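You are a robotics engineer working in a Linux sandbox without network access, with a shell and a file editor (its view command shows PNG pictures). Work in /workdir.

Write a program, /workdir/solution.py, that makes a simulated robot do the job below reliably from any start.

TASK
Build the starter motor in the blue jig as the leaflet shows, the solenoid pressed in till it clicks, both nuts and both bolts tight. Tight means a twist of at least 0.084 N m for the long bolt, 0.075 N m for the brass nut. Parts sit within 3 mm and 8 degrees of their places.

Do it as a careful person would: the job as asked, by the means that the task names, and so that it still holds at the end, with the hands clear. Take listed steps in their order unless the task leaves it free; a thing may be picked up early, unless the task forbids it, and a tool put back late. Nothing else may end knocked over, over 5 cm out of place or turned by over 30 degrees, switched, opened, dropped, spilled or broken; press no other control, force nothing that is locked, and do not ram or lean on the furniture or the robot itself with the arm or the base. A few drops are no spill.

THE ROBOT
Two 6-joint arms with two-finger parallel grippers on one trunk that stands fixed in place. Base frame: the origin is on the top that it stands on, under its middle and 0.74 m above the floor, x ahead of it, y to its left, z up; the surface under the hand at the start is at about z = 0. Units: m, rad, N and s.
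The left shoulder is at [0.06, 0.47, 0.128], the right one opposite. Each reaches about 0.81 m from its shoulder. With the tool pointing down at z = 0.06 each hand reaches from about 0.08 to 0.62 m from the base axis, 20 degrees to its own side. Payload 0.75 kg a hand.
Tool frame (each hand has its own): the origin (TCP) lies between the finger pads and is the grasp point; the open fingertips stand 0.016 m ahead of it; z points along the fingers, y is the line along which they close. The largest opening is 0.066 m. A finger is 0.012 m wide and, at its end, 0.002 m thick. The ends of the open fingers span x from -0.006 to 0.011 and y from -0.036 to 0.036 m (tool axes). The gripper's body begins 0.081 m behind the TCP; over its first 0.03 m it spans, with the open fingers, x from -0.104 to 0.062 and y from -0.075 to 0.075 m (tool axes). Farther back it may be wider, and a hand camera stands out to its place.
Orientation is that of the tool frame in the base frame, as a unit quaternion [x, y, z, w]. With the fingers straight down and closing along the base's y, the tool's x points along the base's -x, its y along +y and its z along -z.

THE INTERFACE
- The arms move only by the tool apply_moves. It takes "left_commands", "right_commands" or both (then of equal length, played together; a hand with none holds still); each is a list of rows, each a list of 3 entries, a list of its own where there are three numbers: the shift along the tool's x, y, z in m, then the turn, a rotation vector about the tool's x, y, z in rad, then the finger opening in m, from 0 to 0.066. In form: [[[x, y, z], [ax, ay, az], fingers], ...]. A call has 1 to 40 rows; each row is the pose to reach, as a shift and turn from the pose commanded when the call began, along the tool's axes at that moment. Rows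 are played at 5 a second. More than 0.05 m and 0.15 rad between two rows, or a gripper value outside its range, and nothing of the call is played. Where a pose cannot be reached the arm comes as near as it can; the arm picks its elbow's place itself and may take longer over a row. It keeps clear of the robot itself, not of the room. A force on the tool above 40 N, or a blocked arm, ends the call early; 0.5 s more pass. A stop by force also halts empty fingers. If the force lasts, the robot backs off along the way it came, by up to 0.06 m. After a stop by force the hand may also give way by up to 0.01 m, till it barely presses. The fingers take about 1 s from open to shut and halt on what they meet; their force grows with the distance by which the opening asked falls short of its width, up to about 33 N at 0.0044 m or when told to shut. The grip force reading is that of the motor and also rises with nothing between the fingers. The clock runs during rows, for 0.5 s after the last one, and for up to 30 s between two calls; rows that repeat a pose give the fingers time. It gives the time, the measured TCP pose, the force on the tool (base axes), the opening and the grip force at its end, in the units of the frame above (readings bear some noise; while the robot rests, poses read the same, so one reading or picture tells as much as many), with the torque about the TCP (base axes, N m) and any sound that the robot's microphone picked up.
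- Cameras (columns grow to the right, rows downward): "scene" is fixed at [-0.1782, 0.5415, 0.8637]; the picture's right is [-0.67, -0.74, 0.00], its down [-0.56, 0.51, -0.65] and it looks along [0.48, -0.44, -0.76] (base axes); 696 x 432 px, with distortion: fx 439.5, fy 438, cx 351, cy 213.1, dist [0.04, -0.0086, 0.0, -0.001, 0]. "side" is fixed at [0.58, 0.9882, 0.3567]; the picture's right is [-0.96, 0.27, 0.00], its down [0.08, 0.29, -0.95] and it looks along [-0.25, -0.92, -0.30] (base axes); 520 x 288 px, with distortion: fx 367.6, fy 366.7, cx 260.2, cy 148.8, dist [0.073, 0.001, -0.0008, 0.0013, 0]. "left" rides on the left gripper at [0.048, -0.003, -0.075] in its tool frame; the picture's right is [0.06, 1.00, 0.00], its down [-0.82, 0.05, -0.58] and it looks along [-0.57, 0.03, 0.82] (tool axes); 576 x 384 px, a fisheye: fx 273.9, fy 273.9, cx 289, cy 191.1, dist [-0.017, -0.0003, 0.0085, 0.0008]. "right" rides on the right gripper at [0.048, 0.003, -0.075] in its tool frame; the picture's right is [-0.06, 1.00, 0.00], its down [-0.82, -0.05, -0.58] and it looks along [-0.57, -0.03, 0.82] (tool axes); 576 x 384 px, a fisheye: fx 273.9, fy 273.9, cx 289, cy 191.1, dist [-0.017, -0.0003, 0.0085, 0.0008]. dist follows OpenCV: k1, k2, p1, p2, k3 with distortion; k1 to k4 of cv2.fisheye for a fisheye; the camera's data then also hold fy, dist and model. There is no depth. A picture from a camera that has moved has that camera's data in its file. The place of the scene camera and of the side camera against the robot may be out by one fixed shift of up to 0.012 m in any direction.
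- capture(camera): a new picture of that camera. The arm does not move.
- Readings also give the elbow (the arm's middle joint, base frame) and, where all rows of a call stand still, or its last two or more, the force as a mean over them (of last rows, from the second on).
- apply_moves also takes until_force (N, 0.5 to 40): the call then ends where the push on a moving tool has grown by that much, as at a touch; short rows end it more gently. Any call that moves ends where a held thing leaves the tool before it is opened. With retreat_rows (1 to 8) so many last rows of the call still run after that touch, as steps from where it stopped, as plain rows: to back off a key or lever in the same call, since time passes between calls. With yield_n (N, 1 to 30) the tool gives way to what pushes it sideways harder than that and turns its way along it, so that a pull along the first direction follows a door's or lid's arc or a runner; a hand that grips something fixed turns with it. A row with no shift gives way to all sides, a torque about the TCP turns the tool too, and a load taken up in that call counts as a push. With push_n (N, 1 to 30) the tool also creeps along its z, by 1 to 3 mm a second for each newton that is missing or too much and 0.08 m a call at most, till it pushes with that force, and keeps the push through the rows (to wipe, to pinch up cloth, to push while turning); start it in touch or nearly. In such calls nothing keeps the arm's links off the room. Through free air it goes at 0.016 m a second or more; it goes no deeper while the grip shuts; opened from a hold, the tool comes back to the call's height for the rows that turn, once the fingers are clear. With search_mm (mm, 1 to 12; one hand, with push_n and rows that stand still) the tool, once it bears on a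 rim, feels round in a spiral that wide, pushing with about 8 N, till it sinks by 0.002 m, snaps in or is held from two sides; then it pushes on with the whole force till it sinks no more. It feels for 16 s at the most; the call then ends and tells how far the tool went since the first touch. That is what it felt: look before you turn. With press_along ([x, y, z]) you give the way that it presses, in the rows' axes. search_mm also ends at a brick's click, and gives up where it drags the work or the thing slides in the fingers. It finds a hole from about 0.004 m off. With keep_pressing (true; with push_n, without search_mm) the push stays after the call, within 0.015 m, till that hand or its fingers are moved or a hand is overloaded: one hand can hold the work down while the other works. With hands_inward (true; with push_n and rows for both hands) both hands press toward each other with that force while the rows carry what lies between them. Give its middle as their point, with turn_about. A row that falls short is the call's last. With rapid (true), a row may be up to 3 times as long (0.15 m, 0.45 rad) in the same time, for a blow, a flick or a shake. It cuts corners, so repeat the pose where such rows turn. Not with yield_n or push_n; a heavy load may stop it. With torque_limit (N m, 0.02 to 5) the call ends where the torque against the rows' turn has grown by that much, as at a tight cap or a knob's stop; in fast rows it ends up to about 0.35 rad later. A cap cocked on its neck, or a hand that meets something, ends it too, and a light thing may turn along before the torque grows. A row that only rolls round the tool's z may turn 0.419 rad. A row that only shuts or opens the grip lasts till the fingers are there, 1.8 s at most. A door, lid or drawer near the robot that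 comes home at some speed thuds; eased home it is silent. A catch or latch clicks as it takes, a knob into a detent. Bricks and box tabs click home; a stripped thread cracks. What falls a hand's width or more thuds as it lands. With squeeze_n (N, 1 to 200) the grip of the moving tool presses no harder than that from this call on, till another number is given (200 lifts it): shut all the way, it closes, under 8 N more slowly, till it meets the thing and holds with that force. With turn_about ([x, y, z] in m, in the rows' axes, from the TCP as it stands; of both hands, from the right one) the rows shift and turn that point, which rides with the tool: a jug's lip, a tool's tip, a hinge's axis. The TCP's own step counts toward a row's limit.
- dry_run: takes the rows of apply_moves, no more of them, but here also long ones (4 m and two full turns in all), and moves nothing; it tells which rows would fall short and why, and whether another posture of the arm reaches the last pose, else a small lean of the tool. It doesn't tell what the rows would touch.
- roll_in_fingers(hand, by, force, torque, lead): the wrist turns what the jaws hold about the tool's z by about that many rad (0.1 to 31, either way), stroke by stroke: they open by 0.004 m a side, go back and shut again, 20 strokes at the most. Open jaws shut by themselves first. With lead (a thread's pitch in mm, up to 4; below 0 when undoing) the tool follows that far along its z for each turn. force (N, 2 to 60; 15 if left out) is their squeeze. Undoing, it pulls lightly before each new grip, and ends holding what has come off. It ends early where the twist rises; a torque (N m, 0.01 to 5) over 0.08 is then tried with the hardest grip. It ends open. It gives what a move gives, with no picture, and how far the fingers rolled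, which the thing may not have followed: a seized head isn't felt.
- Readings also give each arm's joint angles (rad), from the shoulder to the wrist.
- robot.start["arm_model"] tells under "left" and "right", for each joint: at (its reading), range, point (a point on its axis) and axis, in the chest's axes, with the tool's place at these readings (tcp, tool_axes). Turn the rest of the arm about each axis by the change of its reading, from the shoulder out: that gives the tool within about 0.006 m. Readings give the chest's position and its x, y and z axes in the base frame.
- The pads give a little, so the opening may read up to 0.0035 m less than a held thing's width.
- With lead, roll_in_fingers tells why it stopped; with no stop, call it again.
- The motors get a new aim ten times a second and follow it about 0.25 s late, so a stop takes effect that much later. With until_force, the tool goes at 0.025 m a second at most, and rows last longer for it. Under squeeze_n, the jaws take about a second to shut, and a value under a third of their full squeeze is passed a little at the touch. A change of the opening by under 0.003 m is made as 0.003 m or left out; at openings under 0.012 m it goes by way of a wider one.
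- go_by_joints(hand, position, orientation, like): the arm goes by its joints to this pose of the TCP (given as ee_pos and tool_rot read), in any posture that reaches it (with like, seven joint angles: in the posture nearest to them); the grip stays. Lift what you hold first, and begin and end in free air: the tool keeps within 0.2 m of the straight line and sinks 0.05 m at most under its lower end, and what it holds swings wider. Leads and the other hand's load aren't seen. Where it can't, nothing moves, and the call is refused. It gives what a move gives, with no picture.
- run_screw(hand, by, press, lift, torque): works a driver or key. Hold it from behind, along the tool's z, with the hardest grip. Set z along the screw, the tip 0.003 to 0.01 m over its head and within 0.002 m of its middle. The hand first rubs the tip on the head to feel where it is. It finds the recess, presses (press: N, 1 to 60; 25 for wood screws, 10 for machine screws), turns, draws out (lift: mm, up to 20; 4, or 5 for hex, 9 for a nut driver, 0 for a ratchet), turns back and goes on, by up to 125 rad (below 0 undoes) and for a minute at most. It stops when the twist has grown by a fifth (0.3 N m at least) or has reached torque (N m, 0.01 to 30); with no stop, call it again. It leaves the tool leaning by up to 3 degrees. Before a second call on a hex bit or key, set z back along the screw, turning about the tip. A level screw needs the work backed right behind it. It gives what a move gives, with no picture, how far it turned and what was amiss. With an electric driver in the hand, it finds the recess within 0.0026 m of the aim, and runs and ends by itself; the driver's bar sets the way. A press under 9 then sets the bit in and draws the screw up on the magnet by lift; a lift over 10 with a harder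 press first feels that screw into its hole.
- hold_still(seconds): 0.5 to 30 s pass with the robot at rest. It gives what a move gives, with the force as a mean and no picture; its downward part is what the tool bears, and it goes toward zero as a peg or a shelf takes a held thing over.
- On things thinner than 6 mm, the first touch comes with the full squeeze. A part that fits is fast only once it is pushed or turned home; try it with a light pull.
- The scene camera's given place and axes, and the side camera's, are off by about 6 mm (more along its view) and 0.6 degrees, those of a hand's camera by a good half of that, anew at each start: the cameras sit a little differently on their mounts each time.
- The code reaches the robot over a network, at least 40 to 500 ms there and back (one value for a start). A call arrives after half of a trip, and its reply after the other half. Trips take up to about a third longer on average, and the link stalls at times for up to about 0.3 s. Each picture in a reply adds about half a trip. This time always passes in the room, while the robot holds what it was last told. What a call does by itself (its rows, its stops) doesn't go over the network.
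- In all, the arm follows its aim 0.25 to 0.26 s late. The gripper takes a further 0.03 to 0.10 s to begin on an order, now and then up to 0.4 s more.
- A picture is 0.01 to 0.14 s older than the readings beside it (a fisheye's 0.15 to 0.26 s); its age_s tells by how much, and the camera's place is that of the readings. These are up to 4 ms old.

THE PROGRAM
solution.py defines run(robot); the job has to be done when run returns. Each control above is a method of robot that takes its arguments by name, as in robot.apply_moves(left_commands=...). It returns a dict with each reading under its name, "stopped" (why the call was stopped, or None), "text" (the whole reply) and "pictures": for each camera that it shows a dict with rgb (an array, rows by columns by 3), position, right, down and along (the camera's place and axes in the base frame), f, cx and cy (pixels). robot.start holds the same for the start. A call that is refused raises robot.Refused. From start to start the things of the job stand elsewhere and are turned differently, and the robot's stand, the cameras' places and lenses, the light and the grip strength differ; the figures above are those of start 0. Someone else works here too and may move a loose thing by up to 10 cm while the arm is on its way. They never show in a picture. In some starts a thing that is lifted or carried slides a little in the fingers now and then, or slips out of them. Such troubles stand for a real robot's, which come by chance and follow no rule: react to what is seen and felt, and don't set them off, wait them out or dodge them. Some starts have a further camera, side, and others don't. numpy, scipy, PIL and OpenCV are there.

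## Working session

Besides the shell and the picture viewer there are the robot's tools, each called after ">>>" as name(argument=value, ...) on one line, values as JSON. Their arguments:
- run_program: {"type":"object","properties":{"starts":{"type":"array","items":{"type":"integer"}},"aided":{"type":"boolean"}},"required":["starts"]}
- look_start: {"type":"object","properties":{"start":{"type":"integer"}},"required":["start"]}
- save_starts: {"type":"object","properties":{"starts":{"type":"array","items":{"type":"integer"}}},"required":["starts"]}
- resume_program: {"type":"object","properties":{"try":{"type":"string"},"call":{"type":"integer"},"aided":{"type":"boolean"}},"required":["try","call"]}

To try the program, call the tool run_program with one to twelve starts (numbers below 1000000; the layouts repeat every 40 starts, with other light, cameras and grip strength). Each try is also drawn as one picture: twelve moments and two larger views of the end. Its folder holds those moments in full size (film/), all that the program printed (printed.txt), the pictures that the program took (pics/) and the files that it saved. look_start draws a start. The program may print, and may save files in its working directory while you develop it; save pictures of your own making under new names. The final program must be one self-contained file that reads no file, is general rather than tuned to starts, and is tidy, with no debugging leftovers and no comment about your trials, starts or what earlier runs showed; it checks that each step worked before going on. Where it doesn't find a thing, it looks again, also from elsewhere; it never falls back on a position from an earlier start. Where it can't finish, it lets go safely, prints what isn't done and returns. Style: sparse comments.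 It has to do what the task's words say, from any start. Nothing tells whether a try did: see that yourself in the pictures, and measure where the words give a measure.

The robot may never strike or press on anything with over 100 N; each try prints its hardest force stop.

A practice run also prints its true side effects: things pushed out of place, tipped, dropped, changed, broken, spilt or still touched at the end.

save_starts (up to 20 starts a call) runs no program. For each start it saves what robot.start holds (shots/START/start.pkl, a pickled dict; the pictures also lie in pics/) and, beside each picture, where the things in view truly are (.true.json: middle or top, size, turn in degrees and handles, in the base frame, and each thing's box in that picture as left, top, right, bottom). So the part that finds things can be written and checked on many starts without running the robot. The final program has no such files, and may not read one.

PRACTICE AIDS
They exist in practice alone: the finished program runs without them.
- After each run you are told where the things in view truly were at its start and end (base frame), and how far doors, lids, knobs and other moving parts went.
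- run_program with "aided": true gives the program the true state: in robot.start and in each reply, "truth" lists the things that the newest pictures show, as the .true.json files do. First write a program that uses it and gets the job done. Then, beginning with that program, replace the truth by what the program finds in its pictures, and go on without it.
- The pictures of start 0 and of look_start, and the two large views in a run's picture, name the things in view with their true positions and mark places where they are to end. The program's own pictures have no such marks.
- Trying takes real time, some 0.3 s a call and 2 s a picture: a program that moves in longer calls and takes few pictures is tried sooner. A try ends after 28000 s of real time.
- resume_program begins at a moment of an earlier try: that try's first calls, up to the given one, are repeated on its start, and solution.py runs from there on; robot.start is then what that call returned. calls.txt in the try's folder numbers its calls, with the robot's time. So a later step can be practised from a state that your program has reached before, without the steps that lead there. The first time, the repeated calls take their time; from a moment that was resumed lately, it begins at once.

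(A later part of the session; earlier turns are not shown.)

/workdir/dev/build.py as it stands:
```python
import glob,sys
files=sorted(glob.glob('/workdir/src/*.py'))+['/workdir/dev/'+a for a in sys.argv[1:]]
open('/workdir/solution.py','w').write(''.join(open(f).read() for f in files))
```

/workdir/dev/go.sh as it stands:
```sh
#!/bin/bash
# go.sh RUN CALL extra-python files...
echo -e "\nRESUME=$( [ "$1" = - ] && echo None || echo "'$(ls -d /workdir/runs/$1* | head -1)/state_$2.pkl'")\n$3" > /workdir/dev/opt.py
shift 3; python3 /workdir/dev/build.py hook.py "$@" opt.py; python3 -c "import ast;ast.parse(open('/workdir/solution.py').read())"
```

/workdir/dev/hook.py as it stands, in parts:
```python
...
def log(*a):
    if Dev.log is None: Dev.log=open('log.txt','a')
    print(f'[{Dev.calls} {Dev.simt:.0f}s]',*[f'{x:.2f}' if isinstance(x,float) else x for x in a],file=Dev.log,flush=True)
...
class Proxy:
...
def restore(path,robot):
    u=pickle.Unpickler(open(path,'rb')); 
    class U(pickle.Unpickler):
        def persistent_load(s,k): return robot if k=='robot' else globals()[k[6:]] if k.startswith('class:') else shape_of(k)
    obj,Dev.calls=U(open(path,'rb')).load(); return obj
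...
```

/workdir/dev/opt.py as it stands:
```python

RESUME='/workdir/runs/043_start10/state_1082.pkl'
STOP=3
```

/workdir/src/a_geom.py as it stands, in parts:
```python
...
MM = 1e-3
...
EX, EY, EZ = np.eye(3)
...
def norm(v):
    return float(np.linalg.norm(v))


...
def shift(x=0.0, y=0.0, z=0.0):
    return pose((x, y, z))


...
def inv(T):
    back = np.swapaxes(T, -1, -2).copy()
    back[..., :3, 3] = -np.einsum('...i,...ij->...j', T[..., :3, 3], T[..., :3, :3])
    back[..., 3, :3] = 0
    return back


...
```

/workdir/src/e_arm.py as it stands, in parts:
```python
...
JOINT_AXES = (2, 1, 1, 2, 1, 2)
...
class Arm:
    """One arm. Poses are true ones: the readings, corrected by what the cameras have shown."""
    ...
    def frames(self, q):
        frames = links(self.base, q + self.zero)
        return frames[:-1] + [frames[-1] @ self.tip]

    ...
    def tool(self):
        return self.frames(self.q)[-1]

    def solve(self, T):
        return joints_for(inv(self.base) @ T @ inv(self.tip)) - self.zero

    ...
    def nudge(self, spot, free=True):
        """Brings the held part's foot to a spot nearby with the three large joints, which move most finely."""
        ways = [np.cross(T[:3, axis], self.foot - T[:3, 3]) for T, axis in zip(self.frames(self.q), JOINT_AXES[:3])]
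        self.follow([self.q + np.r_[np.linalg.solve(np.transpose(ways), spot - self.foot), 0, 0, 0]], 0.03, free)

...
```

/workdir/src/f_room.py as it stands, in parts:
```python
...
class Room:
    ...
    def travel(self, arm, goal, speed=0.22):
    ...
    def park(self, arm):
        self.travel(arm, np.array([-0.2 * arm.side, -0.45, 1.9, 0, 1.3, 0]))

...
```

```bash
cd /workdir; grep -v "  lower" runs/047_start10/log.txt | cut -c1-200 | head -120
```

```text
[1082 0s] CHECKPOINT place bolt 1082 real 1 wait 0 cpu 1
[1082 0s] plan right [np.int64(12), np.int64(1)] True -0.80 -0.80 [ 0. 20.]
[1085 1438s] locate bolt [0.  1.2 0.2] [ -0.9  -0.8 -30.1] tool [ 1.2  0.1  1.  -0.2 -0.2  0.1] 0.66
[1085 1438s] TROUBLE the bolt is turned otherwise than it seemed
[1085 1438s] plan right [np.int64(16), np.int64(1)] True -0.81 -0.80 [ 0. 20.]
[1088 1442s] locate bolt [-0.1 -1.2  0.2] [-0.  -0.6 -2.5] tool [ 1.  -0.1  2.  -0.2  0.   0.1] 0.49
[1092 1445s] locate bolt [-0.1 -0.1  0.1] [-0.4 -0.   1.8] tool [ 0.  -0.2  0.2  0.  -0.1 -0. ] 0.47
[1094 1448s] at grasp [-0.1  0.3 -0.7 -0.1  0.1 -0. ] [0.7 0.1 1.7]
[1096 1450s] gap 9.90 10.40 33.30 [ 0.1  0.8 -0.2 -0.2  0.1  0.1]
[1098 1452s] held bolt [-0.7  1.7 -0.1  0.6  0.2  0.3] 0.54
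[1098 1452s] insert -0.01 [0. 6.]
[1099 1457s] route True 28 tilt 0.00 [ 0.3  0.3  1.3  0.6  1.3 -1.5] [ 0.9  0.3  0.7  0.3  1.4 -0.4] 0.16
[1105 1469s]   study r[ 1.1 -3.7  0.9] 0.00 l[-2.3 -0.6 -1.9] 0.56 l[-1.7  0.5  0.4] 0.56 motor [0.1 0.2] [-0.3 -0.1 -1.1]
[1105 1469s] held bolt [-0.5 -2.  -0.1 -0.9  0.2 -0.3] 0.64 0.57 0.55 [('est-true', array([ 0.3, -0.7,  0.8]), 1, 1.2)]
[1105 1469s]   gate [-3.3 -0.2  8.3] [-1.2  0.1 -0.7]
[1114 1481s]   study r[-0.8 -0.3 -1.3] 0.00 l[ 1.  -1.1 -0.4] 0.56 l[-1.9  1.5 -1.7] 0.55 motor [-0.1 -0. ] [0.1 0.2 0.3]
[1114 1481s] held bolt [ 0.2 -0.2  0.3 -0.3  0.2 -0.6] 0.64 0.50 0.60 [('est-true', array([1.6, 0.2, 0.5]), 1, 0.8)]
[1114 1481s]   gate [-0.3  1.7  6.1] [-0.8  0.4 -0.6]
[1124 1493s]   study r[-0.4 -0.4  1.2] 0.00 l[-1.7 -1.4 -0.7] 0.54 l[ 1.1  0.6 -0.3] 0.56 motor [0.1 0.3] [ 0.  -0.   0.1]
[1124 1493s] held bolt [ 0.7 -0.  -0.5  0.1 -0.4 -0.7] 0.64 0.55 0.51 [('est-true', array([1.4, 0.5, 1.2]), 1, 0.8)]
[1124 1493s]   gate [ 0.4 -0.2 -3.3] [ 0.2 -0.8 -0.8]
[1129 1498s]   enter [  0.5  -2.7 117.3]
[1130 1500s]   entered [0.3 0.8 1.3] [-5.6 -7.1 -7.2]
[1145 1520s]   study r[ 0.2  1.2 -0.2] 0.58 l[ 0.3 -1.5 -1.6] 0.58 l[-0.8 -1.7  0.5] 0.53 motor [-0.2 -0.4] [-0.2 -0.5  2.5]
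[1145 1520s] held bolt [ 0.3  0.5 -0.8  0.8 -0.5  0. ] 0.61 0.50 0.59 [('est-true', array([ 0.3, -0.1,  0.6]), 0, 2.3)]
[1145 1520s]   gate [ 3.1  1.7 -0.8] [ 1.7 -1.5  0.9]
[1154 1528s]   study r[ 0.2  0.2 -0.7] 0.55 l[-0.8  0.9 -0.4] 0.55 l[-1.  -0.3 -0.8] 0.60 motor [0.1 0.3] [ 0.6  0.1 -0.1]
[1154 1528s] held bolt [-1.9 -2.6 -0.6 -0.9  0.7  0.2] 0.49 0.57 0.55 [('est-true', array([0.5, 0.8, 1.9]), 3, 1.7)]
[1154 1528s]   gate [-1.9 -3.6  0.5] [-1.6  0.6  0.9]
[1163 1536s]   study r[0.7 0.6 0.1] 0.55 l[ 0.2 -0.5 -0.6] 0.59 l[ 0.7 -0.3  0.5] 0.54 motor [-0.2 -0.2] [ 0.1 -0.3 -1. ]
[1163 1536s] held bolt [-0.7 -0.6  1.3 -0.2  0.3  0.3] 0.51 0.62 0.50 [('est-true', array([ 0.3,  0.4, -0.4]), 2, 0.6)]
[1163 1536s]   gate [-1.2 -1.1  1.2] [-0.5  0.4  0.7]
[1168 1541s]   enter [0.1 1.2 6.9]
[1169 1542s]   entered [-0.   2.3  4.8] [-4.7 -4.4  2.3]
[1169 1542s]   caught 3.77 [-0.   2.3]
[1174 1546s]   study r[-0.9  0.3 -0.5] 0.56 l[ 0.7  0.7 -0.6] 0.55 l[-1.  -0.4 -0.8] 0.59 motor [-0.2 -0. ] [-0.1 -0.2  0.3]
[1174 1546s] held bolt [ 1.   1.3 -0.3  0.2 -0.2  0.1] 0.54 0.50 0.62 [('est-true', array([0.8, 0.8, 1.4]), 0, 0.5)]
[1174 1546s]   gate [1.6 1.  0.1] [ 0.3 -0.4  0. ]
[1179 1551s]   enter [0.4 1.  8.7]
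[1180 1553s]   entered [-0.3  2.4  5.1] [-0.9  1.2  6.9]
[1180 1553s]   caught 4.73 [-0.3  2.4]
[1185 1557s]   study r[ 0.5 -0.4 -0.1] 0.58 l[ 0.9 -0.1 -0.6] 0.59 l[2.1 0.1 0. ] 0.55 motor [ 0.  -0.2] [-0.3 -0.   0.1]
[1185 1557s] held bolt [ 0.4  0.   0.2  0.1 -0.3 -0.1] 0.62 0.61 0.50 [('est-true', array([0.7, 0.1, 0.1]), 0, 0.5)]
[1185 1557s]   gate [ 1.4 -0.6  0.9] [ 0.1 -0.4  0.5]
[1192 1563s]   enter [0.3 0.9 9.7]
[1193 1565s]   entered [-1.5  0.1  0.1] [-0.9 -0.1  4.5]
[1194 1566s] down [-1.4 -1.4  0.6 -0.7  0.3 -0.5]
[1199 1570s]   study l[-0.1  0.1  0.3] 0.56 r[-0.5  0.7 -0.8] 0.54 motor [-0.1  0.4]
[1199 1570s] inspect bolt [ 1.6  4.   0.4  2.2 -1.2  2.6] 0.50 0.61
[1199 1570s] TRUTH [([0.325, -0.03, 0.22], -91.0, 0), ([0.367, -0.031, 0.173], -130.0, 0), ([0.463, -0.237, 0.071], -111.0, 0)]
[1199 1570s] CHECKPOINT place bolt 1199 real 328 wait 317 cpu 11
[1199 1570s] plan right [np.int64(12), np.int64(2)] True -0.61 -0.60 [ 0. 20.]
[1202 1574s] locate bolt [-0.2  0.1  0.1] [ -0.5  -0.4 -24.9] tool [ 0.6 -0.1  1.1 -0.1 -0.1  0. ] 0.75
[1202 1574s] TROUBLE the bolt is turned otherwise than it seemed
[1202 1574s] plan right [np.int64(12), np.int64(2)] True -0.60 -0.60 [ 0. 20.]
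[1205 1578s] locate bolt [1.1 0.1 0. ] [-0.2  0.3 -3.7] tool [ 0.3  0.3  0.  -0.  -0.1 -0. ] 0.72
[1210 1582s] locate bolt [-0.1 -0.  -0. ] [ 0.   0.1 -0.1] tool [-0.1 -0.  -0.1  0.  -0.  -0. ] 0.67
[1211 1584s] at grasp [ 0.4  0.2 -0.4 -0.1  0.2 -0.1] [ 0.9 -0.4  3.2]
[1213 1586s] gap 8.90 10.40 32.70 [ 0.6  1.2  0.9 -0.   0.2  0.6]
[1215 1588s] held bolt [-1.6  1.3  2.9  0.5  0.1  0.5] 0.67
[1215 1588s] insert -0.00 [0. 6.]
[1216 1594s] route True 37 tilt 0.00 [ 0.5  0.   1.7  0.1  0.9 -0.3] [ 1.2  0.3  0.7 -0.2  1.6  0.2] 0.54
[1223 1609s]   study r[-3.8 -3.4  0.3] 0.71 l[ 0.4  2.7 -1. ] 0.57 l[-0.6 -0.2  0.9] 0.62 motor [ 0.2 -0.4] [ 0.5  1.  -1.9]
[1223 1609s] held bolt [-0.  -2.   0.1 -1.  -0.2 -0.1] 0.54 0.48 0.60 [('est-true', array([ 0.2, -1.4,  2.3]), 1, 2.2)]
[1223 1609s]   gate [-0.2 -2.3  8.8] [-1.8 -1.4 -1.6]
[1232 1621s]   study r[ 1.  -0.7  0.7] 0.69 l[0.1 0.  0.1] 0.62 l[ 0.   0.5 -1.9] 0.55 motor [0. 0.] [ 0.2  0.1 -0.2]
[1232 1621s] held bolt [ 0.6  0.6 -0.   0.3  0.4  0.2] 0.49 0.58 0.57 [('est-true', array([ 0.9, -0.5,  1.6]), 2, 1.0)]
[1232 1621s]   gate [ 0.3  0.7 -0.8] [0.2 1.  0.4]
[1243 1636s]   study r[-0.1 -0.7  2.3] 0.66 l[-0.6 -0.5 -0.2] 0.54 l[-1.8 -1.1 -0.6] 0.60 motor [ 0.2 -0. ] [-0.   0.1 -0.1]
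[1243 1636s] held bolt [-1.2  0.1 -0.7  0.2  0.1 -0.4] 0.52 0.52 0.58 [('est-true', array([2.6, 0.8, 0.6]), 1, 0.2)]
[1243 1636s]   gate [-2.7  0.9 -3.9] [ 0.2 -0.1 -0.6]
[1249 1647s]   study r[0.1 0.  0.5] 0.70 l[ 0.5 -0.3 -0.6] 0.62 l[-1.5  0.4 -1.2] 0.54 motor [ 0.1 -0. ] [ 0.1  0.  -0.3]
[1249 1647s] held bolt [ 2.8 -0.5 -0.9 -0.4 -1.4 -0.5] 0.44 0.61 0.52 [('est-true', array([ 1.6, -0.2,  0.6]), 1, 1.6)]
[1249 1647s]   gate [ 2.6 -0.5 -1.8] [-0.  -1.6 -0.4]
[1258 1660s]   study r[-0.2 -0.  -1. ] 0.68 l[ 0.3 -0.3  0.6] 0.53 l[-1.6  0.5 -0.9] 0.61 motor [0.2 0. ] [0.  0.  0.1]
[1258 1660s] held bolt [-3.6  0.3  1.1  0.3  2.   0.3] 0.59 0.48 0.59 [('est-true', array([2.2, 0. , 1.9]), 2, 2.0)]
[1258 1660s]   gate [-2.7  1.1  2.4] [0.5 1.9 0.2]
[1263 1666s]   enter [  0.9   0.2 119.9]
[1264 1668s]   entered [-0.4  0.5 -2.2] [-1.2 -3.8 -1.6]
[1282 1696s]   study r[ 2.  -0.4 -3.3] 0.64 l[-1.5 -1.7 -1.6] 0.51 l[-0.8 -1.  -0.4] 0.58 motor [-0.2 -0.6] [-0.  -0.6  2.1]
[1282 1696s] held bolt [-2.8  0.2 -1.9  0.3  0.7  0.1] 0.43 0.58 0.53 [('est-true', array([-0.5,  0.5,  0.9]), 1, 1.0)]
[1282 1696s]   gate [ 0.3  1.2 -0.5] [0.9 0.5 1.6]
[1287 1701s]   enter [-0.1 -0.5  6.8]
[1288 1702s]   entered [ 0.7 -0.3  1.3] [-2.3 -6.5 -0.9]
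[1289 1704s] down [-1.3  0.4 -0.2  0.   0.5 -0.1]
[1294 1708s]   study l[-0.6  1.3 -0.3] 0.57 r[0.6 0.5 0.5] 0.63 motor [-0.2  0.1]
[1294 1708s] inspect bolt [-1.  -0.8  0.2 -0.6  0.4 -0.3] 0.53 0.54
[1294 1708s] TRUTH [([0.325, -0.03, 0.22], -91.0, 0), ([0.367, -0.031, 0.173], -130.0, 0), ([0.283, -0.03, 0.173], -67.0, 0)]
[1294 1708s] CHECKPOINT end 1294 real 537 wait 513 cpu 24
```

```bash
cd /workdir; cat > dev/x6.py <<'E'
RESUME=None
def run(robot):
    robot=Proxy(robot); job=restore(RESUME,robot); room=job.room; rng=np.random.default_rng(1)
    arm=room.arms[1]; room.park(room.arms[0])
    for q in ([0.9,0.3,0.72,0.3,1.4,-0.4],[0.4,0.2,1.4,0.2,1.4,-0.4]):
        room.travel(arm,np.array(q)); arm.grip=inv(arm.tool)@shift(*(arm.tool[:3,3]-0.13*EZ)); home=arm.foot
        for i in range(7):
            spot=home+rng.normal(0,0.0015,3); log('new',(spot-arm.foot)/MM)
            for k in range(3):
                q0=arm.q; ways=[np.cross(T[:3, axis], arm.foot - T[:3, 3]) for T, axis in zip(arm.frames(arm.q), JOINT_AXES[:3])]
                want=np.linalg.solve(np.transpose(ways), spot - arm.foot)
                arm.nudge(spot); log('   ',(arm.foot-spot)/MM,'want',want/MM,'got',(arm.q-q0)/MM,'lead',(arm.aimed-arm.q-arm.sag)/MM)
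                if norm((arm.foot-spot)*[1,1,.4])<0.0004: break
        log(arm.play/MM, arm.sag/MM)
E
dev/go.sh 047 1294 '' x6.py
```

```text
(no output)
```

>>> resume_program(try="047_start10", call=1294)

```text
start 10: the program ran to its end; ended at 1751 s after 43 calls; force stops 0; side effects: none; picture: runs/048_start10/film.png
truly, at the start (base frame, m): nose casting middle [0.315, 0.212, 0.035], turned -102.0 degrees; pinion clutch middle [0.567, 0.224, 0.038], turned -176.0 degrees; ring gear middle [0.583, 0.362, 0.013], turned -61.0 degrees; planet carrier middle [0.252, 0.357, 0.038], turned 127.0 degrees; planet gear middle [0.239, 0.086, 0.006], turned -24.0 degrees; planet gear middle [0.184, 0.111, 0.006], turned 162.0 degrees; planet gear middle [0.206, 0.251, 0.006], turned 96.0 degrees; bearing plate middle [0.442, 0.015, 0.005], turned 166.0 degrees; armature middle [0.472, 0.42, 0.06], turned -100.0 degrees; magnet barrel middle [0.583, -0.402, 0.045], turned 69.0 degrees; solenoid plunger middle [0.224, -0.331, 0.022], turned -32.0 degrees; brush plate middle [0.252, -0.21, 0.016], turned -154.0 degrees; brush cover middle [0.19, -0.082, 0.02], turned -88.0 degrees; new solenoid middle [0.398, -0.414, 0.026], turned 106.0 degrees; long bolt middle [0.478, -0.195, 0.071], turned -111.0 degrees; long bolt middle [0.463, -0.236, 0.071], turned -111.0 degrees
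truly, at the end (base frame, m): nose casting middle [0.323, -0.045, 0.079], turned -91.0 degrees; armature middle [0.325, -0.03, 0.167], turned -74.0 degrees; magnet barrel middle [0.325, -0.03, 0.155], turned 127.0 degrees; brush plate middle [0.324, -0.051, 0.198], turned -91.0 degrees; brush cover middle [0.325, -0.03, 0.22], turned -91.0 degrees; new solenoid middle [0.324, -0.094, 0.153], turned -91.0 degrees; long bolt middle [0.367, -0.031, 0.173], turned -130.0 degrees; long bolt middle [0.283, -0.03, 0.173], turned -67.0 degrees; brass nut middle [0.34, -0.096, 0.19], turned 90.0 degrees; brass nut middle [0.308, -0.096, 0.188], turned 64.0 degrees; bolt block middle [0.471, -0.215, 0.021], turned -111.0 degrees; square block middle [0.296, -0.234, 0.012], turned -101.0 degrees; starter leaflet middle [0.644, -0.034, 0.133], turned -89.0 degrees; shaft block middle [0.48, 0.24, 0.021], turned -90.0 degrees
```

```bash
cd /workdir; cat runs/048_start10/log.txt | cut -c12-200
```

```text
] new [0.5 1.2 0.5]
]     [-0.7  0.3  0. ] want [ 0.7  3.7 -6.5] got [-0.1  3.7 -6.1  4.8  0.6 -3. ] lead [ 3.1 11.7 -7.6 -3.2 -2.2  1.6]
]     [0.8 0.1 0.6] want [-1.4  0.3 -0.5] got [-4.6  0.6 -1.6  4.  -1.  -2. ] lead [-0.3  6.8 -6.6 -5.7 -0.6  3.3]
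]     [-0.4  0.1 -0.8] want [ 1.1 -1.1  3.2] got [ 1.9  0.6  2.2 -0.1  1.8  0. ] lead [  1.9 -13.1   8.1  -1.6  -2.4   1.3]
] new [-2.1  0.   0.9]
]     [-0.   1.1 -1.8] want [ 3.2 -4.4  3.7] got [ 4.1 -1.3  5.   0.  -2.4  2. ] lead [  1.8 -14.1   6.3  -1.6   0.7  -0.7]
]     [ 0.3  0.7 -1.7] want [-1.3 -4.6  1.7] got [-0.9 -1.3  1.8  0.4 -0.7 -2. ] lead [ -2.8 -14.5   7.3  -2.    1.4   1.3]
]     [ 0.3  0.6 -1.6] want [-0.4 -4.1  1.2] got [-0.1 -0.2  0.  -0.   0.1  0. ] lead [ -1.8 -14.9   8.3  -1.7   1.3   1.3]
] new [ 0.8 -1.1  1.5]
]     [-0.4 -1.2 -0.8] want [-2.5 -3.   0.2] got [-4.6 -5.4  5.7  2.7  1.1 -2. ] lead [-0.8 -9.8 -1.1 -4.4  0.2  3.3]
]     [ 1.   0.9 -0.8] want [ 0.8  3.2 -6.5] got [  0.1  -1.1   5.6   0.1 -11.9  -1. ] lead [  3.1  15.3 -17.3  -1.8  12.1   2.3]
]     [-1.  -0.5 -1.5] want [ 0.4 -5.   4.8] got [ 0.6 -8.2 14.   0.2 -2.4  3. ] lead [ 2.4 -9.1 -0.4 -1.9  4.  -1.7]
] new [ 2.3 -0.3  1.8]
]     [-1.3 -0.  -1.8] want [-3.7  1.2 -6.5] got [-0.5 -4.8  8.6 -1.2 -6.5 -5. ] lead [ -5.2  16.8 -19.9  -0.5   8.1   3.6]
]     [-0.4 -0.1 -1.4] want [-1.9  0.5 -5.5] got [-1.3  0.7 -1.9  0.  -0.2 -2. ] lead [ -3.   11.6 -10.4  -0.5   1.9   3.3]
]     [0.5 1.1 2.2] want [-0.4 -0.5 -3. ] got [ 1.1 -0.2 -9.  -2.  -1.9  2. ] lead [ -3.  -12.   -2.3   1.5   3.5  -0.7]
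] new [-2.  -1.4 -3.8]
]     [ 0.3  0.7 -0.2] want [ 1.2 -3.5 14.8] got [ 0.2 -8.5 25.7  3.  -9.7 -4. ] lead [ 3.4 -7.6 -1.8 -1.6 11.4  3.3]
]     [-1.  -0.5 -0.2] want [-0.4 -2.6  3.2] got [ 0.4 -8.3 12.9  0.1 -3.7  0. ] lead [ 0.8 -6.9 -1.4 -1.7  5.3  1.3]
]     [1.2 0.9 0.9] want [-0.9  2.9 -4.7] got [-1.9 -0.  -0.1  1.7 -8.1 -5. ] lead [ -1.7  14.3 -10.6  -3.4   9.7   6.3]
] new [ 0.8 -0.6 -0.6]
]     [0.3 0.3 0. ] want [-2.   0.3  1.2] got [-3.2  0.7  1.3  2.3 -1.2 -2. ] lead [-1.5  6.7  6.7 -4.   2.8  3.3]
]     [-0.  -0.2 -0.5] want [ 0.1 -1.3  1.9] got [ 0.7 -0.8  2.  -1.7  0.5  2. ] lead [ -2.1 -12.2   6.7   0.1   1.1  -0.7]
] new [-2.  -0.3  0.9]
]     [1.5 0.  0.2] want [ 2.7 -5.1  4.6] got [-0.1 -2.6  0.8  1.1  0.1  0. ] lead [  4.9 -13.9  10.   -1.1   1.   -0.7]
]     [ 1.4 -0.1  0.3] want [ 2.2 -2.4  3.8] got [ 0.  -0.3  0.1  0.   0.3  0. ] lead [  4.3 -13.5   9.9  -1.1   0.7  -0.7]
]     [0.6 0.3 0.4] want [ 2.2 -1.9  3.3] got [ 1.7 -0.3  0.  -0.1  0.2  0. ] lead [  2.9 -13.1   9.6  -1.    0.6  -0.7]
] [ 2.5 11.8  6.8  2.8  2.7  2.2] [  3.3 -21.6  -2.2   1.  -10.1  -0.5]
] new [-0.4  1.9  1.5]
]     [0.1 1.7 0.6] want [ 4.5 -2.4 -1.3] got [ 9.7 -1.8 -4.2 -2.5 -0.3  0. ] lead [ -0.8 -12.1  -4.9   1.1   2.    1.4]
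]     [0.1 1.3 1. ] want [-3.4 -0.9  2.9] got [-1.1 -2.3  2.   0.4 -1.3  2. ] lead [ -4.3 -10.7   7.4   0.7   3.   -0.6]
]     [-0.5  0.4 -0.9] want [-2.7  0.5  2.2] got [-1.5  0.6  5.2  0.2 -2.2 -2. ] lead [-3.5 11.6  4.5  0.5  3.9  1.4]
] new [-3.2 -5.2 -0.8]
]     [-0.4  0.4 -0.3] want [ -7.9 -11.   17.6] got [ -6.4 -12.6  20.8  -0.6  -2.8   2. ] lead [ -3.8 -10.4   4.2   1.1   4.5  -0.6]
]     [-0.4  0.3  0.1] want [-1.2 -0.4 -0.5] got [-0.2 -1.   0.2 -0.1 -0.4  4. ] lead [-3.5 -6.3 -7.2  1.2  2.1 -4.6]
]     [1.9 0.9 0.1] want [-1.1  0.7 -0.7] got [-0.9  0.1  0.2  0.5 -6.9 -4. ] lead [-2.8 12.  -7.4  0.7  8.6  2.6]
] new [1.6 2.2 0.5]
]     [-0.4 -0.1 -0.3] want [ 3.3  4.9 -8. ] got [ 2.   2.2 -3.   2.  -3.6  2. ] lead [  3.7  13.8 -10.8  -1.3   5.3  -0.6]
]     [ 0.   0.1 -0. ] want [-0.2  0.2 -1.2] got [-0.   0.4 -1.5 -0.1  0.1  0. ] lead [ 1.4  6.7 -6.7 -1.2  1.6 -0.6]
] new [ 3.8 -2.  -0.9]
]     [0.9 0.7 0. ] want [-7.7  8.1 -8.4] got [ -5.4  10.7 -12.3  -2.1  -0.1   0. ] lead [-4.5  9.4 -3.6  0.9  1.7 -0.6]
]     [0.6 0.2 0.2] want [-0.7 -2.7  3.7] got [-0.1  0.2 -1.3 -1.1  2.5  2. ] lead [ -3.1 -13.9  10.9   2.   -0.8  -2.6]
]     [ 1.1  0.4 -0.8] want [ 0.1 -1.   2.1] got [-0.   0.   3.5  0.1 -5.2  0. ] lead [ -1.4 -12.3   5.5   1.5   4.4  -1.4]
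] new [-1.2  2.2  2.4]
]     [ 0.1 -1.  -1.8] want [ 5.8 -6.   1. ] got [ 3.4 -2.6  2.1  0.2 -0.6  0. ] lead [  4.6 -14.3   5.8   1.3   2.4  -1.4]
]     [-0.4  0.3 -0.9] want [ 2.2 -3.8 -0.5] got [ 3.4 -1.1 -1.4 -0.3  1.   0. ] lead [  1.6 -13.8  -5.9   1.6   0.7  -1.4]
]     [ 1.2 -0.4  0. ] want [-1.  -2.  -0.2] got [-5.1 -0.6 -1.7  3.4 -0.5 -6. ] lead [  0.9 -12.6  -2.5  -1.7   1.2   4.6]
] new [-5.  -3.  -0.8]
]     [-0.  -0.6 -0.4] want [ -1.9 -12.7  19.6] got [ -3.  -14.3  23.   -0.   -2.4   0. ] lead [ -1.7 -10.2   3.9  -1.6   3.6   1.4]
]     [0.8 0.4 0.8] want [ 1.1 -0.2 -0.9] got [ 3.4 -0.8 -2.7 -2.9 -1.3  4. ] lead [ 0.8 -6.2 -5.   1.2  3.1 -2.6]
]     [ 0.1  0.3 -0.9] want [-0.2 -0.2  2.7] got [ 0.1 -0.1  5.7  0.2 -3.9  0. ] lead [ 0.4 -6.2  4.   1.1  5.6 -1.4]
] new [ 0.8  0.4 -0.4]
]     [-0.2  0.8  0.4] want [ 0.1  3.1 -3.1] got [-0.  -0.2  1.   3.  -3.9 -2. ] lead [  0.5  14.2 -10.   -1.9   5.6   0.6]
]     [ 0.5  0.8 -0.9] want [-2.   0.4  0.6] got [-0.4  2.5  0.9 -0.3 -3.1 -2. ] lead [-3.9  4.7  6.3 -1.3  4.8  2.6]
]     [ 1.3  0.  -0.9] want [-1.2 -4.5  3.2] got [-0.9 -1.8  2.2 -2.  -3.4  2. ] lead [ -2.9 -13.7   7.4   0.6   5.1  -0.6]
] [ 2.6 11.4  6.5  2.7  2.9  2.2] [ -1.6 -21.1  -3.4   2.3  -7.4  -0.5]
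```

```bash
cd /workdir; cat > dev/x6.py <<'E'
RESUME=None
_paced=Arm._paced
def run(robot):
    robot=Proxy(robot); job=restore(RESUME,robot); room=job.room; rng=np.random.default_rng(1)
    arm=room.arms[1]; room.park(room.arms[0])
    def paced(self,path,speed):
        p=_paced(self,path,speed); return np.r_[p,[p[-1]]*4]
    Arm._paced=paced
    for q in ([0.9,0.3,0.72,0.3,1.4,-0.4],[0.4,0.2,1.4,0.2,1.4,-0.4]):
        room.travel(arm,np.array(q)); arm.grip=inv(arm.tool)@shift(*(arm.tool[:3,3]-0.13*EZ)); home=arm.foot
        for i in range(7):
            spot=home+rng.normal(0,0.0015,3); log('new',(spot-arm.foot)/MM)
            for k in range(3):
                q0=arm.q; ways=[np.cross(T[:3, axis], arm.foot - T[:3, 3]) for T, axis in zip(arm.frames(arm.q), JOINT_AXES[:3])]
                want=np.linalg.solve(np.transpose(ways), spot - arm.foot)
                arm.nudge(spot); log('   ',(arm.foot-spot)/MM,'want',want/MM,'got',(arm.q-q0)/MM,'lead',(arm.aimed-arm.q-arm.sag)/MM)
                if norm((arm.foot-spot)*[1,1,.4])<0.0004: break
        log(arm.play/MM, arm.sag/MM)
E
dev/go.sh 047 1294 '' x6.py
```

```text
(no output)
```

>>> resume_program(try="047_start10", call=1294)

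```text
start 10: the program ran to its end; ended at 1781 s after 40 calls; force stops 0; side effects: none; picture: runs/049_start10/film.png
truly, at the start (base frame, m): nose casting middle [0.315, 0.212, 0.035], turned -102.0 degrees; pinion clutch middle [0.567, 0.224, 0.038], turned -176.0 degrees; ring gear middle [0.583, 0.362, 0.013], turned -61.0 degrees; planet carrier middle [0.252, 0.357, 0.038], turned 127.0 degrees; planet gear middle [0.239, 0.086, 0.006], turned -24.0 degrees; planet gear middle [0.184, 0.111, 0.006], turned 162.0 degrees; planet gear middle [0.206, 0.251, 0.006], turned 96.0 degrees; bearing plate middle [0.442, 0.015, 0.005], turned 166.0 degrees; armature middle [0.472, 0.42, 0.06], turned -100.0 degrees; magnet barrel middle [0.583, -0.402, 0.045], turned 69.0 degrees; solenoid plunger middle [0.224, -0.331, 0.022], turned -32.0 degrees; brush plate middle [0.252, -0.21, 0.016], turned -154.0 degrees; brush cover middle [0.19, -0.082, 0.02], turned -88.0 degrees; new solenoid middle [0.398, -0.414, 0.026], turned 106.0 degrees; long bolt middle [0.478, -0.195, 0.071], turned -111.0 degrees; long bolt middle [0.463, -0.236, 0.071], turned -111.0 degrees
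truly, at the end (base frame, m): nose casting middle [0.323, -0.045, 0.079], turned -91.0 degrees; armature middle [0.325, -0.03, 0.167], turned -74.0 degrees; magnet barrel middle [0.325, -0.03, 0.155], turned 127.0 degrees; brush plate middle [0.324, -0.051, 0.198], turned -91.0 degrees; brush cover middle [0.325, -0.03, 0.22], turned -91.0 degrees; new solenoid middle [0.324, -0.094, 0.153], turned -91.0 degrees; long bolt middle [0.367, -0.031, 0.173], turned -130.0 degrees; long bolt middle [0.283, -0.03, 0.173], turned -67.0 degrees; brass nut middle [0.34, -0.096, 0.19], turned 90.0 degrees; brass nut middle [0.308, -0.096, 0.188], turned 64.0 degrees; bolt block middle [0.471, -0.215, 0.021], turned -111.0 degrees; square block middle [0.296, -0.234, 0.012], turned -101.0 degrees; starter leaflet middle [0.644, -0.034, 0.133], turned -89.0 degrees; shaft block middle [0.48, 0.24, 0.021], turned -90.0 degrees
```

```bash
cd /workdir; cat runs/049_start10/log.txt | cut -c12-200
```

```text
] new [0.5 1.2 0.5]
]     [-0.5 -0.7 -0.5] want [ 0.7  3.7 -6.5] got [ 0.5  1.9 -2.7  0.2  0.4  0. ] lead [  2.6  13.1 -10.1   1.4   1.1  -1.3]
]     [ 0.1  0.4 -0.1] want [ 0.1  2.2 -4.4] got [ 0.3  3.1 -5.1  0.1 -0.7  0. ] lead [ 1.3 11.3 -7.2  1.4  1.8 -1.3]
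]     [ 0.8 -0.2 -1.2] want [-0.3 -1.4  1.7] got [ 1.   1.9 -0.9 -5.3  1.6  2. ] lead [  0.  -14.4   9.7   6.6   0.2  -3.3]
] new [-3.3  0.3  1.4]
]     [-0.6 -0.9 -1.3] want [ 5.4 -6.1  4.9] got [ 5.  -7.1  9.4 -0.2  1.1  2. ] lead [  2.8 -11.1   4.1   1.8  -1.   -3.3]
]     [0.9 1.5 1.6] want [ 0.2  2.1 -6.5] got [  0.3   4.3 -12.9   0.2  -2.5   1. ] lead [ 1.4 10.2 -2.6  1.4  1.6 -2.3]
]     [-0.4 -0.7 -1.5] want [-0.5 -4.   9.8] got [ 0.5  0.4  5.2 -1.9  7.1  0. ] lead [ -3.2 -15.5  11.5   3.3  -5.5  -1.3]
] new [1.5 0.2 1.4]
]     [ 0.7  0.5 -0.6] want [-2.   1.7 -6.2] got [-3.9 -2.2  4.3  4.  -8.5 -7. ] lead [ -0.9  15.2 -16.7  -2.4   6.7   5.7]
]     [ 0.3 -0.4 -0.9] want [ 0.4 -3.1  2.7] got [ 2.  -1.2  0.8 -4.9  2.2  2. ] lead [  1.2 -13.5   9.5   3.3  -0.4  -0.7]
]     [-0.5  0.   3.2] want [ 1.  -0.3 -1.9] got [ 2.4 -3.4 -6.6 -1.9  0.7  4. ] lead [ 1.3 -4.1 -4.1  3.5 -1.1 -4.7]
] new [ 1.8 -0.8 -2.9]
]     [-0.5 -0.2 -1.2] want [-3.7  3.5  2.8] got [-1.   2.9  6.6 -4.3 -0.5  1. ] lead [-4.8 12.4  4.8  5.9 -0.6 -2.3]
]     [ 0.8  0.1 -0.6] want [-0.4  0.2 -3.6] got [-2.8  0.3 -0.9  2.3 -2.9 -1. ] lead [ -0.5   7.  -10.2  -0.7   2.3  -0.3]
]     [-1.1 -1.3 -1.8] want [ 1.1 -2.3  1.7] got [ 1.3 -6.8 13.1 -0.2 -1.1  0. ] lead [ 2.4 -8.2 -1.6 -0.5  2.9 -0.3]
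] new [-0.4  1.   0.3]
]     [ 0.6 -0.4 -0.4] want [ 1.9  1.8 -3.2] got [ 5.  -0.7  1.4 -7.9 -3.3  0. ] lead [ -0.1  14.  -11.8   7.4   5.1  -0.3]
]     [-0.3  0.2  2.6] want [ 1.4 -0.4 -0.5] got [ 4.2 -6.2  1.3 -4.  -4.   1. ] lead [ 0.1 -7.1 -9.5  5.7  5.8 -1.3]
]     [-0.1 -1.1 -3.5] want [-0.8  2.7  3.3] got [-2.7  2.8 13.   1.9 -0.5 -3. ] lead [-0.9 11.8 -0.2 -0.3  2.3  1.7]
] new [2.1 1.4 3.8]
]     [0.3 0.9 1.2] want [ -1.4   3.1 -14.6] got [ -1.2   6.3 -22.7   0.2   1.6   3. ] lead [-2.6  9.3 -1.1 -0.5  0.2 -1.7]
]     [-0.4 -0.9 -0.6] want [-0.7 -1.6  5.5] got [-0.  -3.9  9.9 -2.   0.4  0. ] lead [ -3.1 -10.    3.8   1.5  -0.2  -1.3]
]     [-0.4  0.1  1.9] want [ 0.5  2.5 -5.1] got [ 0.8 -0.8 -5.1  0.3 -1.6  2. ] lead [ 2.2 14.7 -7.6  1.2  1.4 -3.3]
] new [-1.7 -0.6 -1.5]
]     [-0.  -0.9 -0.8] want [ 1.8 -2.9  7.9] got [ 2.4 -3.2  9.4 -2.6  1.9  0. ] lead [  2.  -11.7   6.3   3.8  -0.4  -1.3]
]     [0.8 1.2 2.1] want [ 1.   1.6 -4.2] got [  4.5   8.2 -21.3  -6.4   5.1   4. ] lead [-0.5  6.4  6.8  8.  -5.5 -5.3]
]     [-0.6  0.3 -1.6] want [-0.3 -2.6  9.1] got [-0.1 -2.8 14.6  1.9 -2.   0. ] lead [ -0.6 -11.8   2.9  -0.3   0.3  -1.3]
] [ 2.5 11.9  7.3  2.7  3.   2.2] [  0.2 -18.9  -5.4  -1.6  -5.2   2.2]
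] new [-0.4  1.9  1.5]
]     [1.2 0.5 0.9] want [ 4.5 -2.5 -1.3] got [ 6.3 -0.7 -7.1 -2.4  1.3  1. ] lead [  1.3 -13.1  -3.6   2.3   0.5  -2.3]
]     [ 0.  -0.   0.4] want [-0.  -0.9  4.1] got [-0.  -1.7  4.2 -0.   0.   0. ] lead [  1.2 -11.3   7.3   1.6   0.5  -1.3]
] new [-3.7 -4.8 -2.1]
]     [-1.1 -0.1 -0.6] want [-6.8 -8.2 17.9] got [ -5.9 -10.1  22.3  -0.4  -1.3   0. ] lead [ -3.1 -10.5   4.    2.    1.8  -1.3]
]     [-0.1  0.1 -0.6] want [-0.6  1.  -3.1] got [-0.2 -0.7  1.3  0.  -4.2  0. ] lead [ -2.8  13.2 -10.6   1.5   5.9  -1.3]
] new [3.6 3.  1.2]
]     [-0.5  0.7 -0.1] want [  3.3   8.2 -14.9] got [  4.9   8.4 -14.7   0.   -0.3   4. ] lead [ 1.1 11.7 -7.3  1.5  2.  -5.3]
]     [0.6 1.2 0.6] want [-1.8 -0.1 -0.3] got [-0.3  0.7 -3.2  0.6 -0.7  2. ] lead [-3.6  6.4 -1.4  0.8  2.5 -3.3]
]     [-0.1 -0.2  0.9] want [-2.  -1.1  3.5] got [-2.  -1.5  0.7 -0.5  3.3  0. ] lead [ -2.4 -11.6   9.4   1.3  -1.5  -1.3]
] new [ 3.9 -1.8 -1.8]
]     [-0.1  0.2  1.1] want [-7.3 11.  -9.4] got [-6.7  5.8 -5.4  0.2 -3.2 -2. ] lead [ -2.9  16.2 -10.5   1.2   1.7   0.7]
]     [ 0.2 -0.2 -0. ] want [-0.6  2.7 -0.4] got [-1.   2.8 -0.5 -0.4 -0.3  2. ] lead [-2.1 12.  -4.3  1.5  2.1 -1.3]
] new [-0.3  2.8  1.6]
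]     [0.7 0.5 0.9] want [ 6.3 -1.4 -2.9] got [ 6.7 -0.6 -6.9 -0.1  1.4  1. ] lead [  2.  -12.8  -4.    1.6   0.4  -2.3]
]     [-0.6 -0.2 -1.2] want [-0.5  0.3  2.4] got [-0.2 -0.7  7.6 -0.2 -3.2  0. ] lead [-2.6 -6.3  3.   1.7  3.7 -1.3]
]     [-0.4 -0.1  0. ] want [-0.1 -1.5 -1.6] got [ 0.  -2.2 -0.6  0.1  0.2  0. ] lead [ -1.6 -11.5  -8.2   1.4   1.6  -1.3]
] new [-3.5 -3.4 -0.7]
]     [-0.3 -0.  -0. ] want [-4.1 -9.7 15.5] got [ -4.4 -11.5  18.2   0.7  -1.6   0. ] lead [ -2.1 -10.6   5.1   0.7   3.2  -1.3]
] new [ 1.2  0.7 -1.3]
]     [-0.1 -1.  -0.3] want [ 0.3  6.8 -5.3] got [-0.2  6.  -3.5 -2.1 -0.1  0. ] lead [-1.  12.7 -8.7  2.9  1.9 -1.3]
]     [0.4 0.4 0.3] want [ 2.1  0.7 -1.9] got [ 2.8  1.4 -3.7 -0.4 -0.3  4. ] lead [ 1.8 11.4 -5.7  2.   2.  -5.3]
]     [0.2 0.  0.5] want [-0.6 -0.7  1.7] got [-1.1 -0.1 -0.6  0.5  1.6  0. ] lead [ -2.  -12.5   9.1   1.1   0.2  -1.3]
] [ 2.4 12.   7.2  2.5  3.   2.2] [ -0.2 -18.   -5.    1.2  -5.2   2.7]
```

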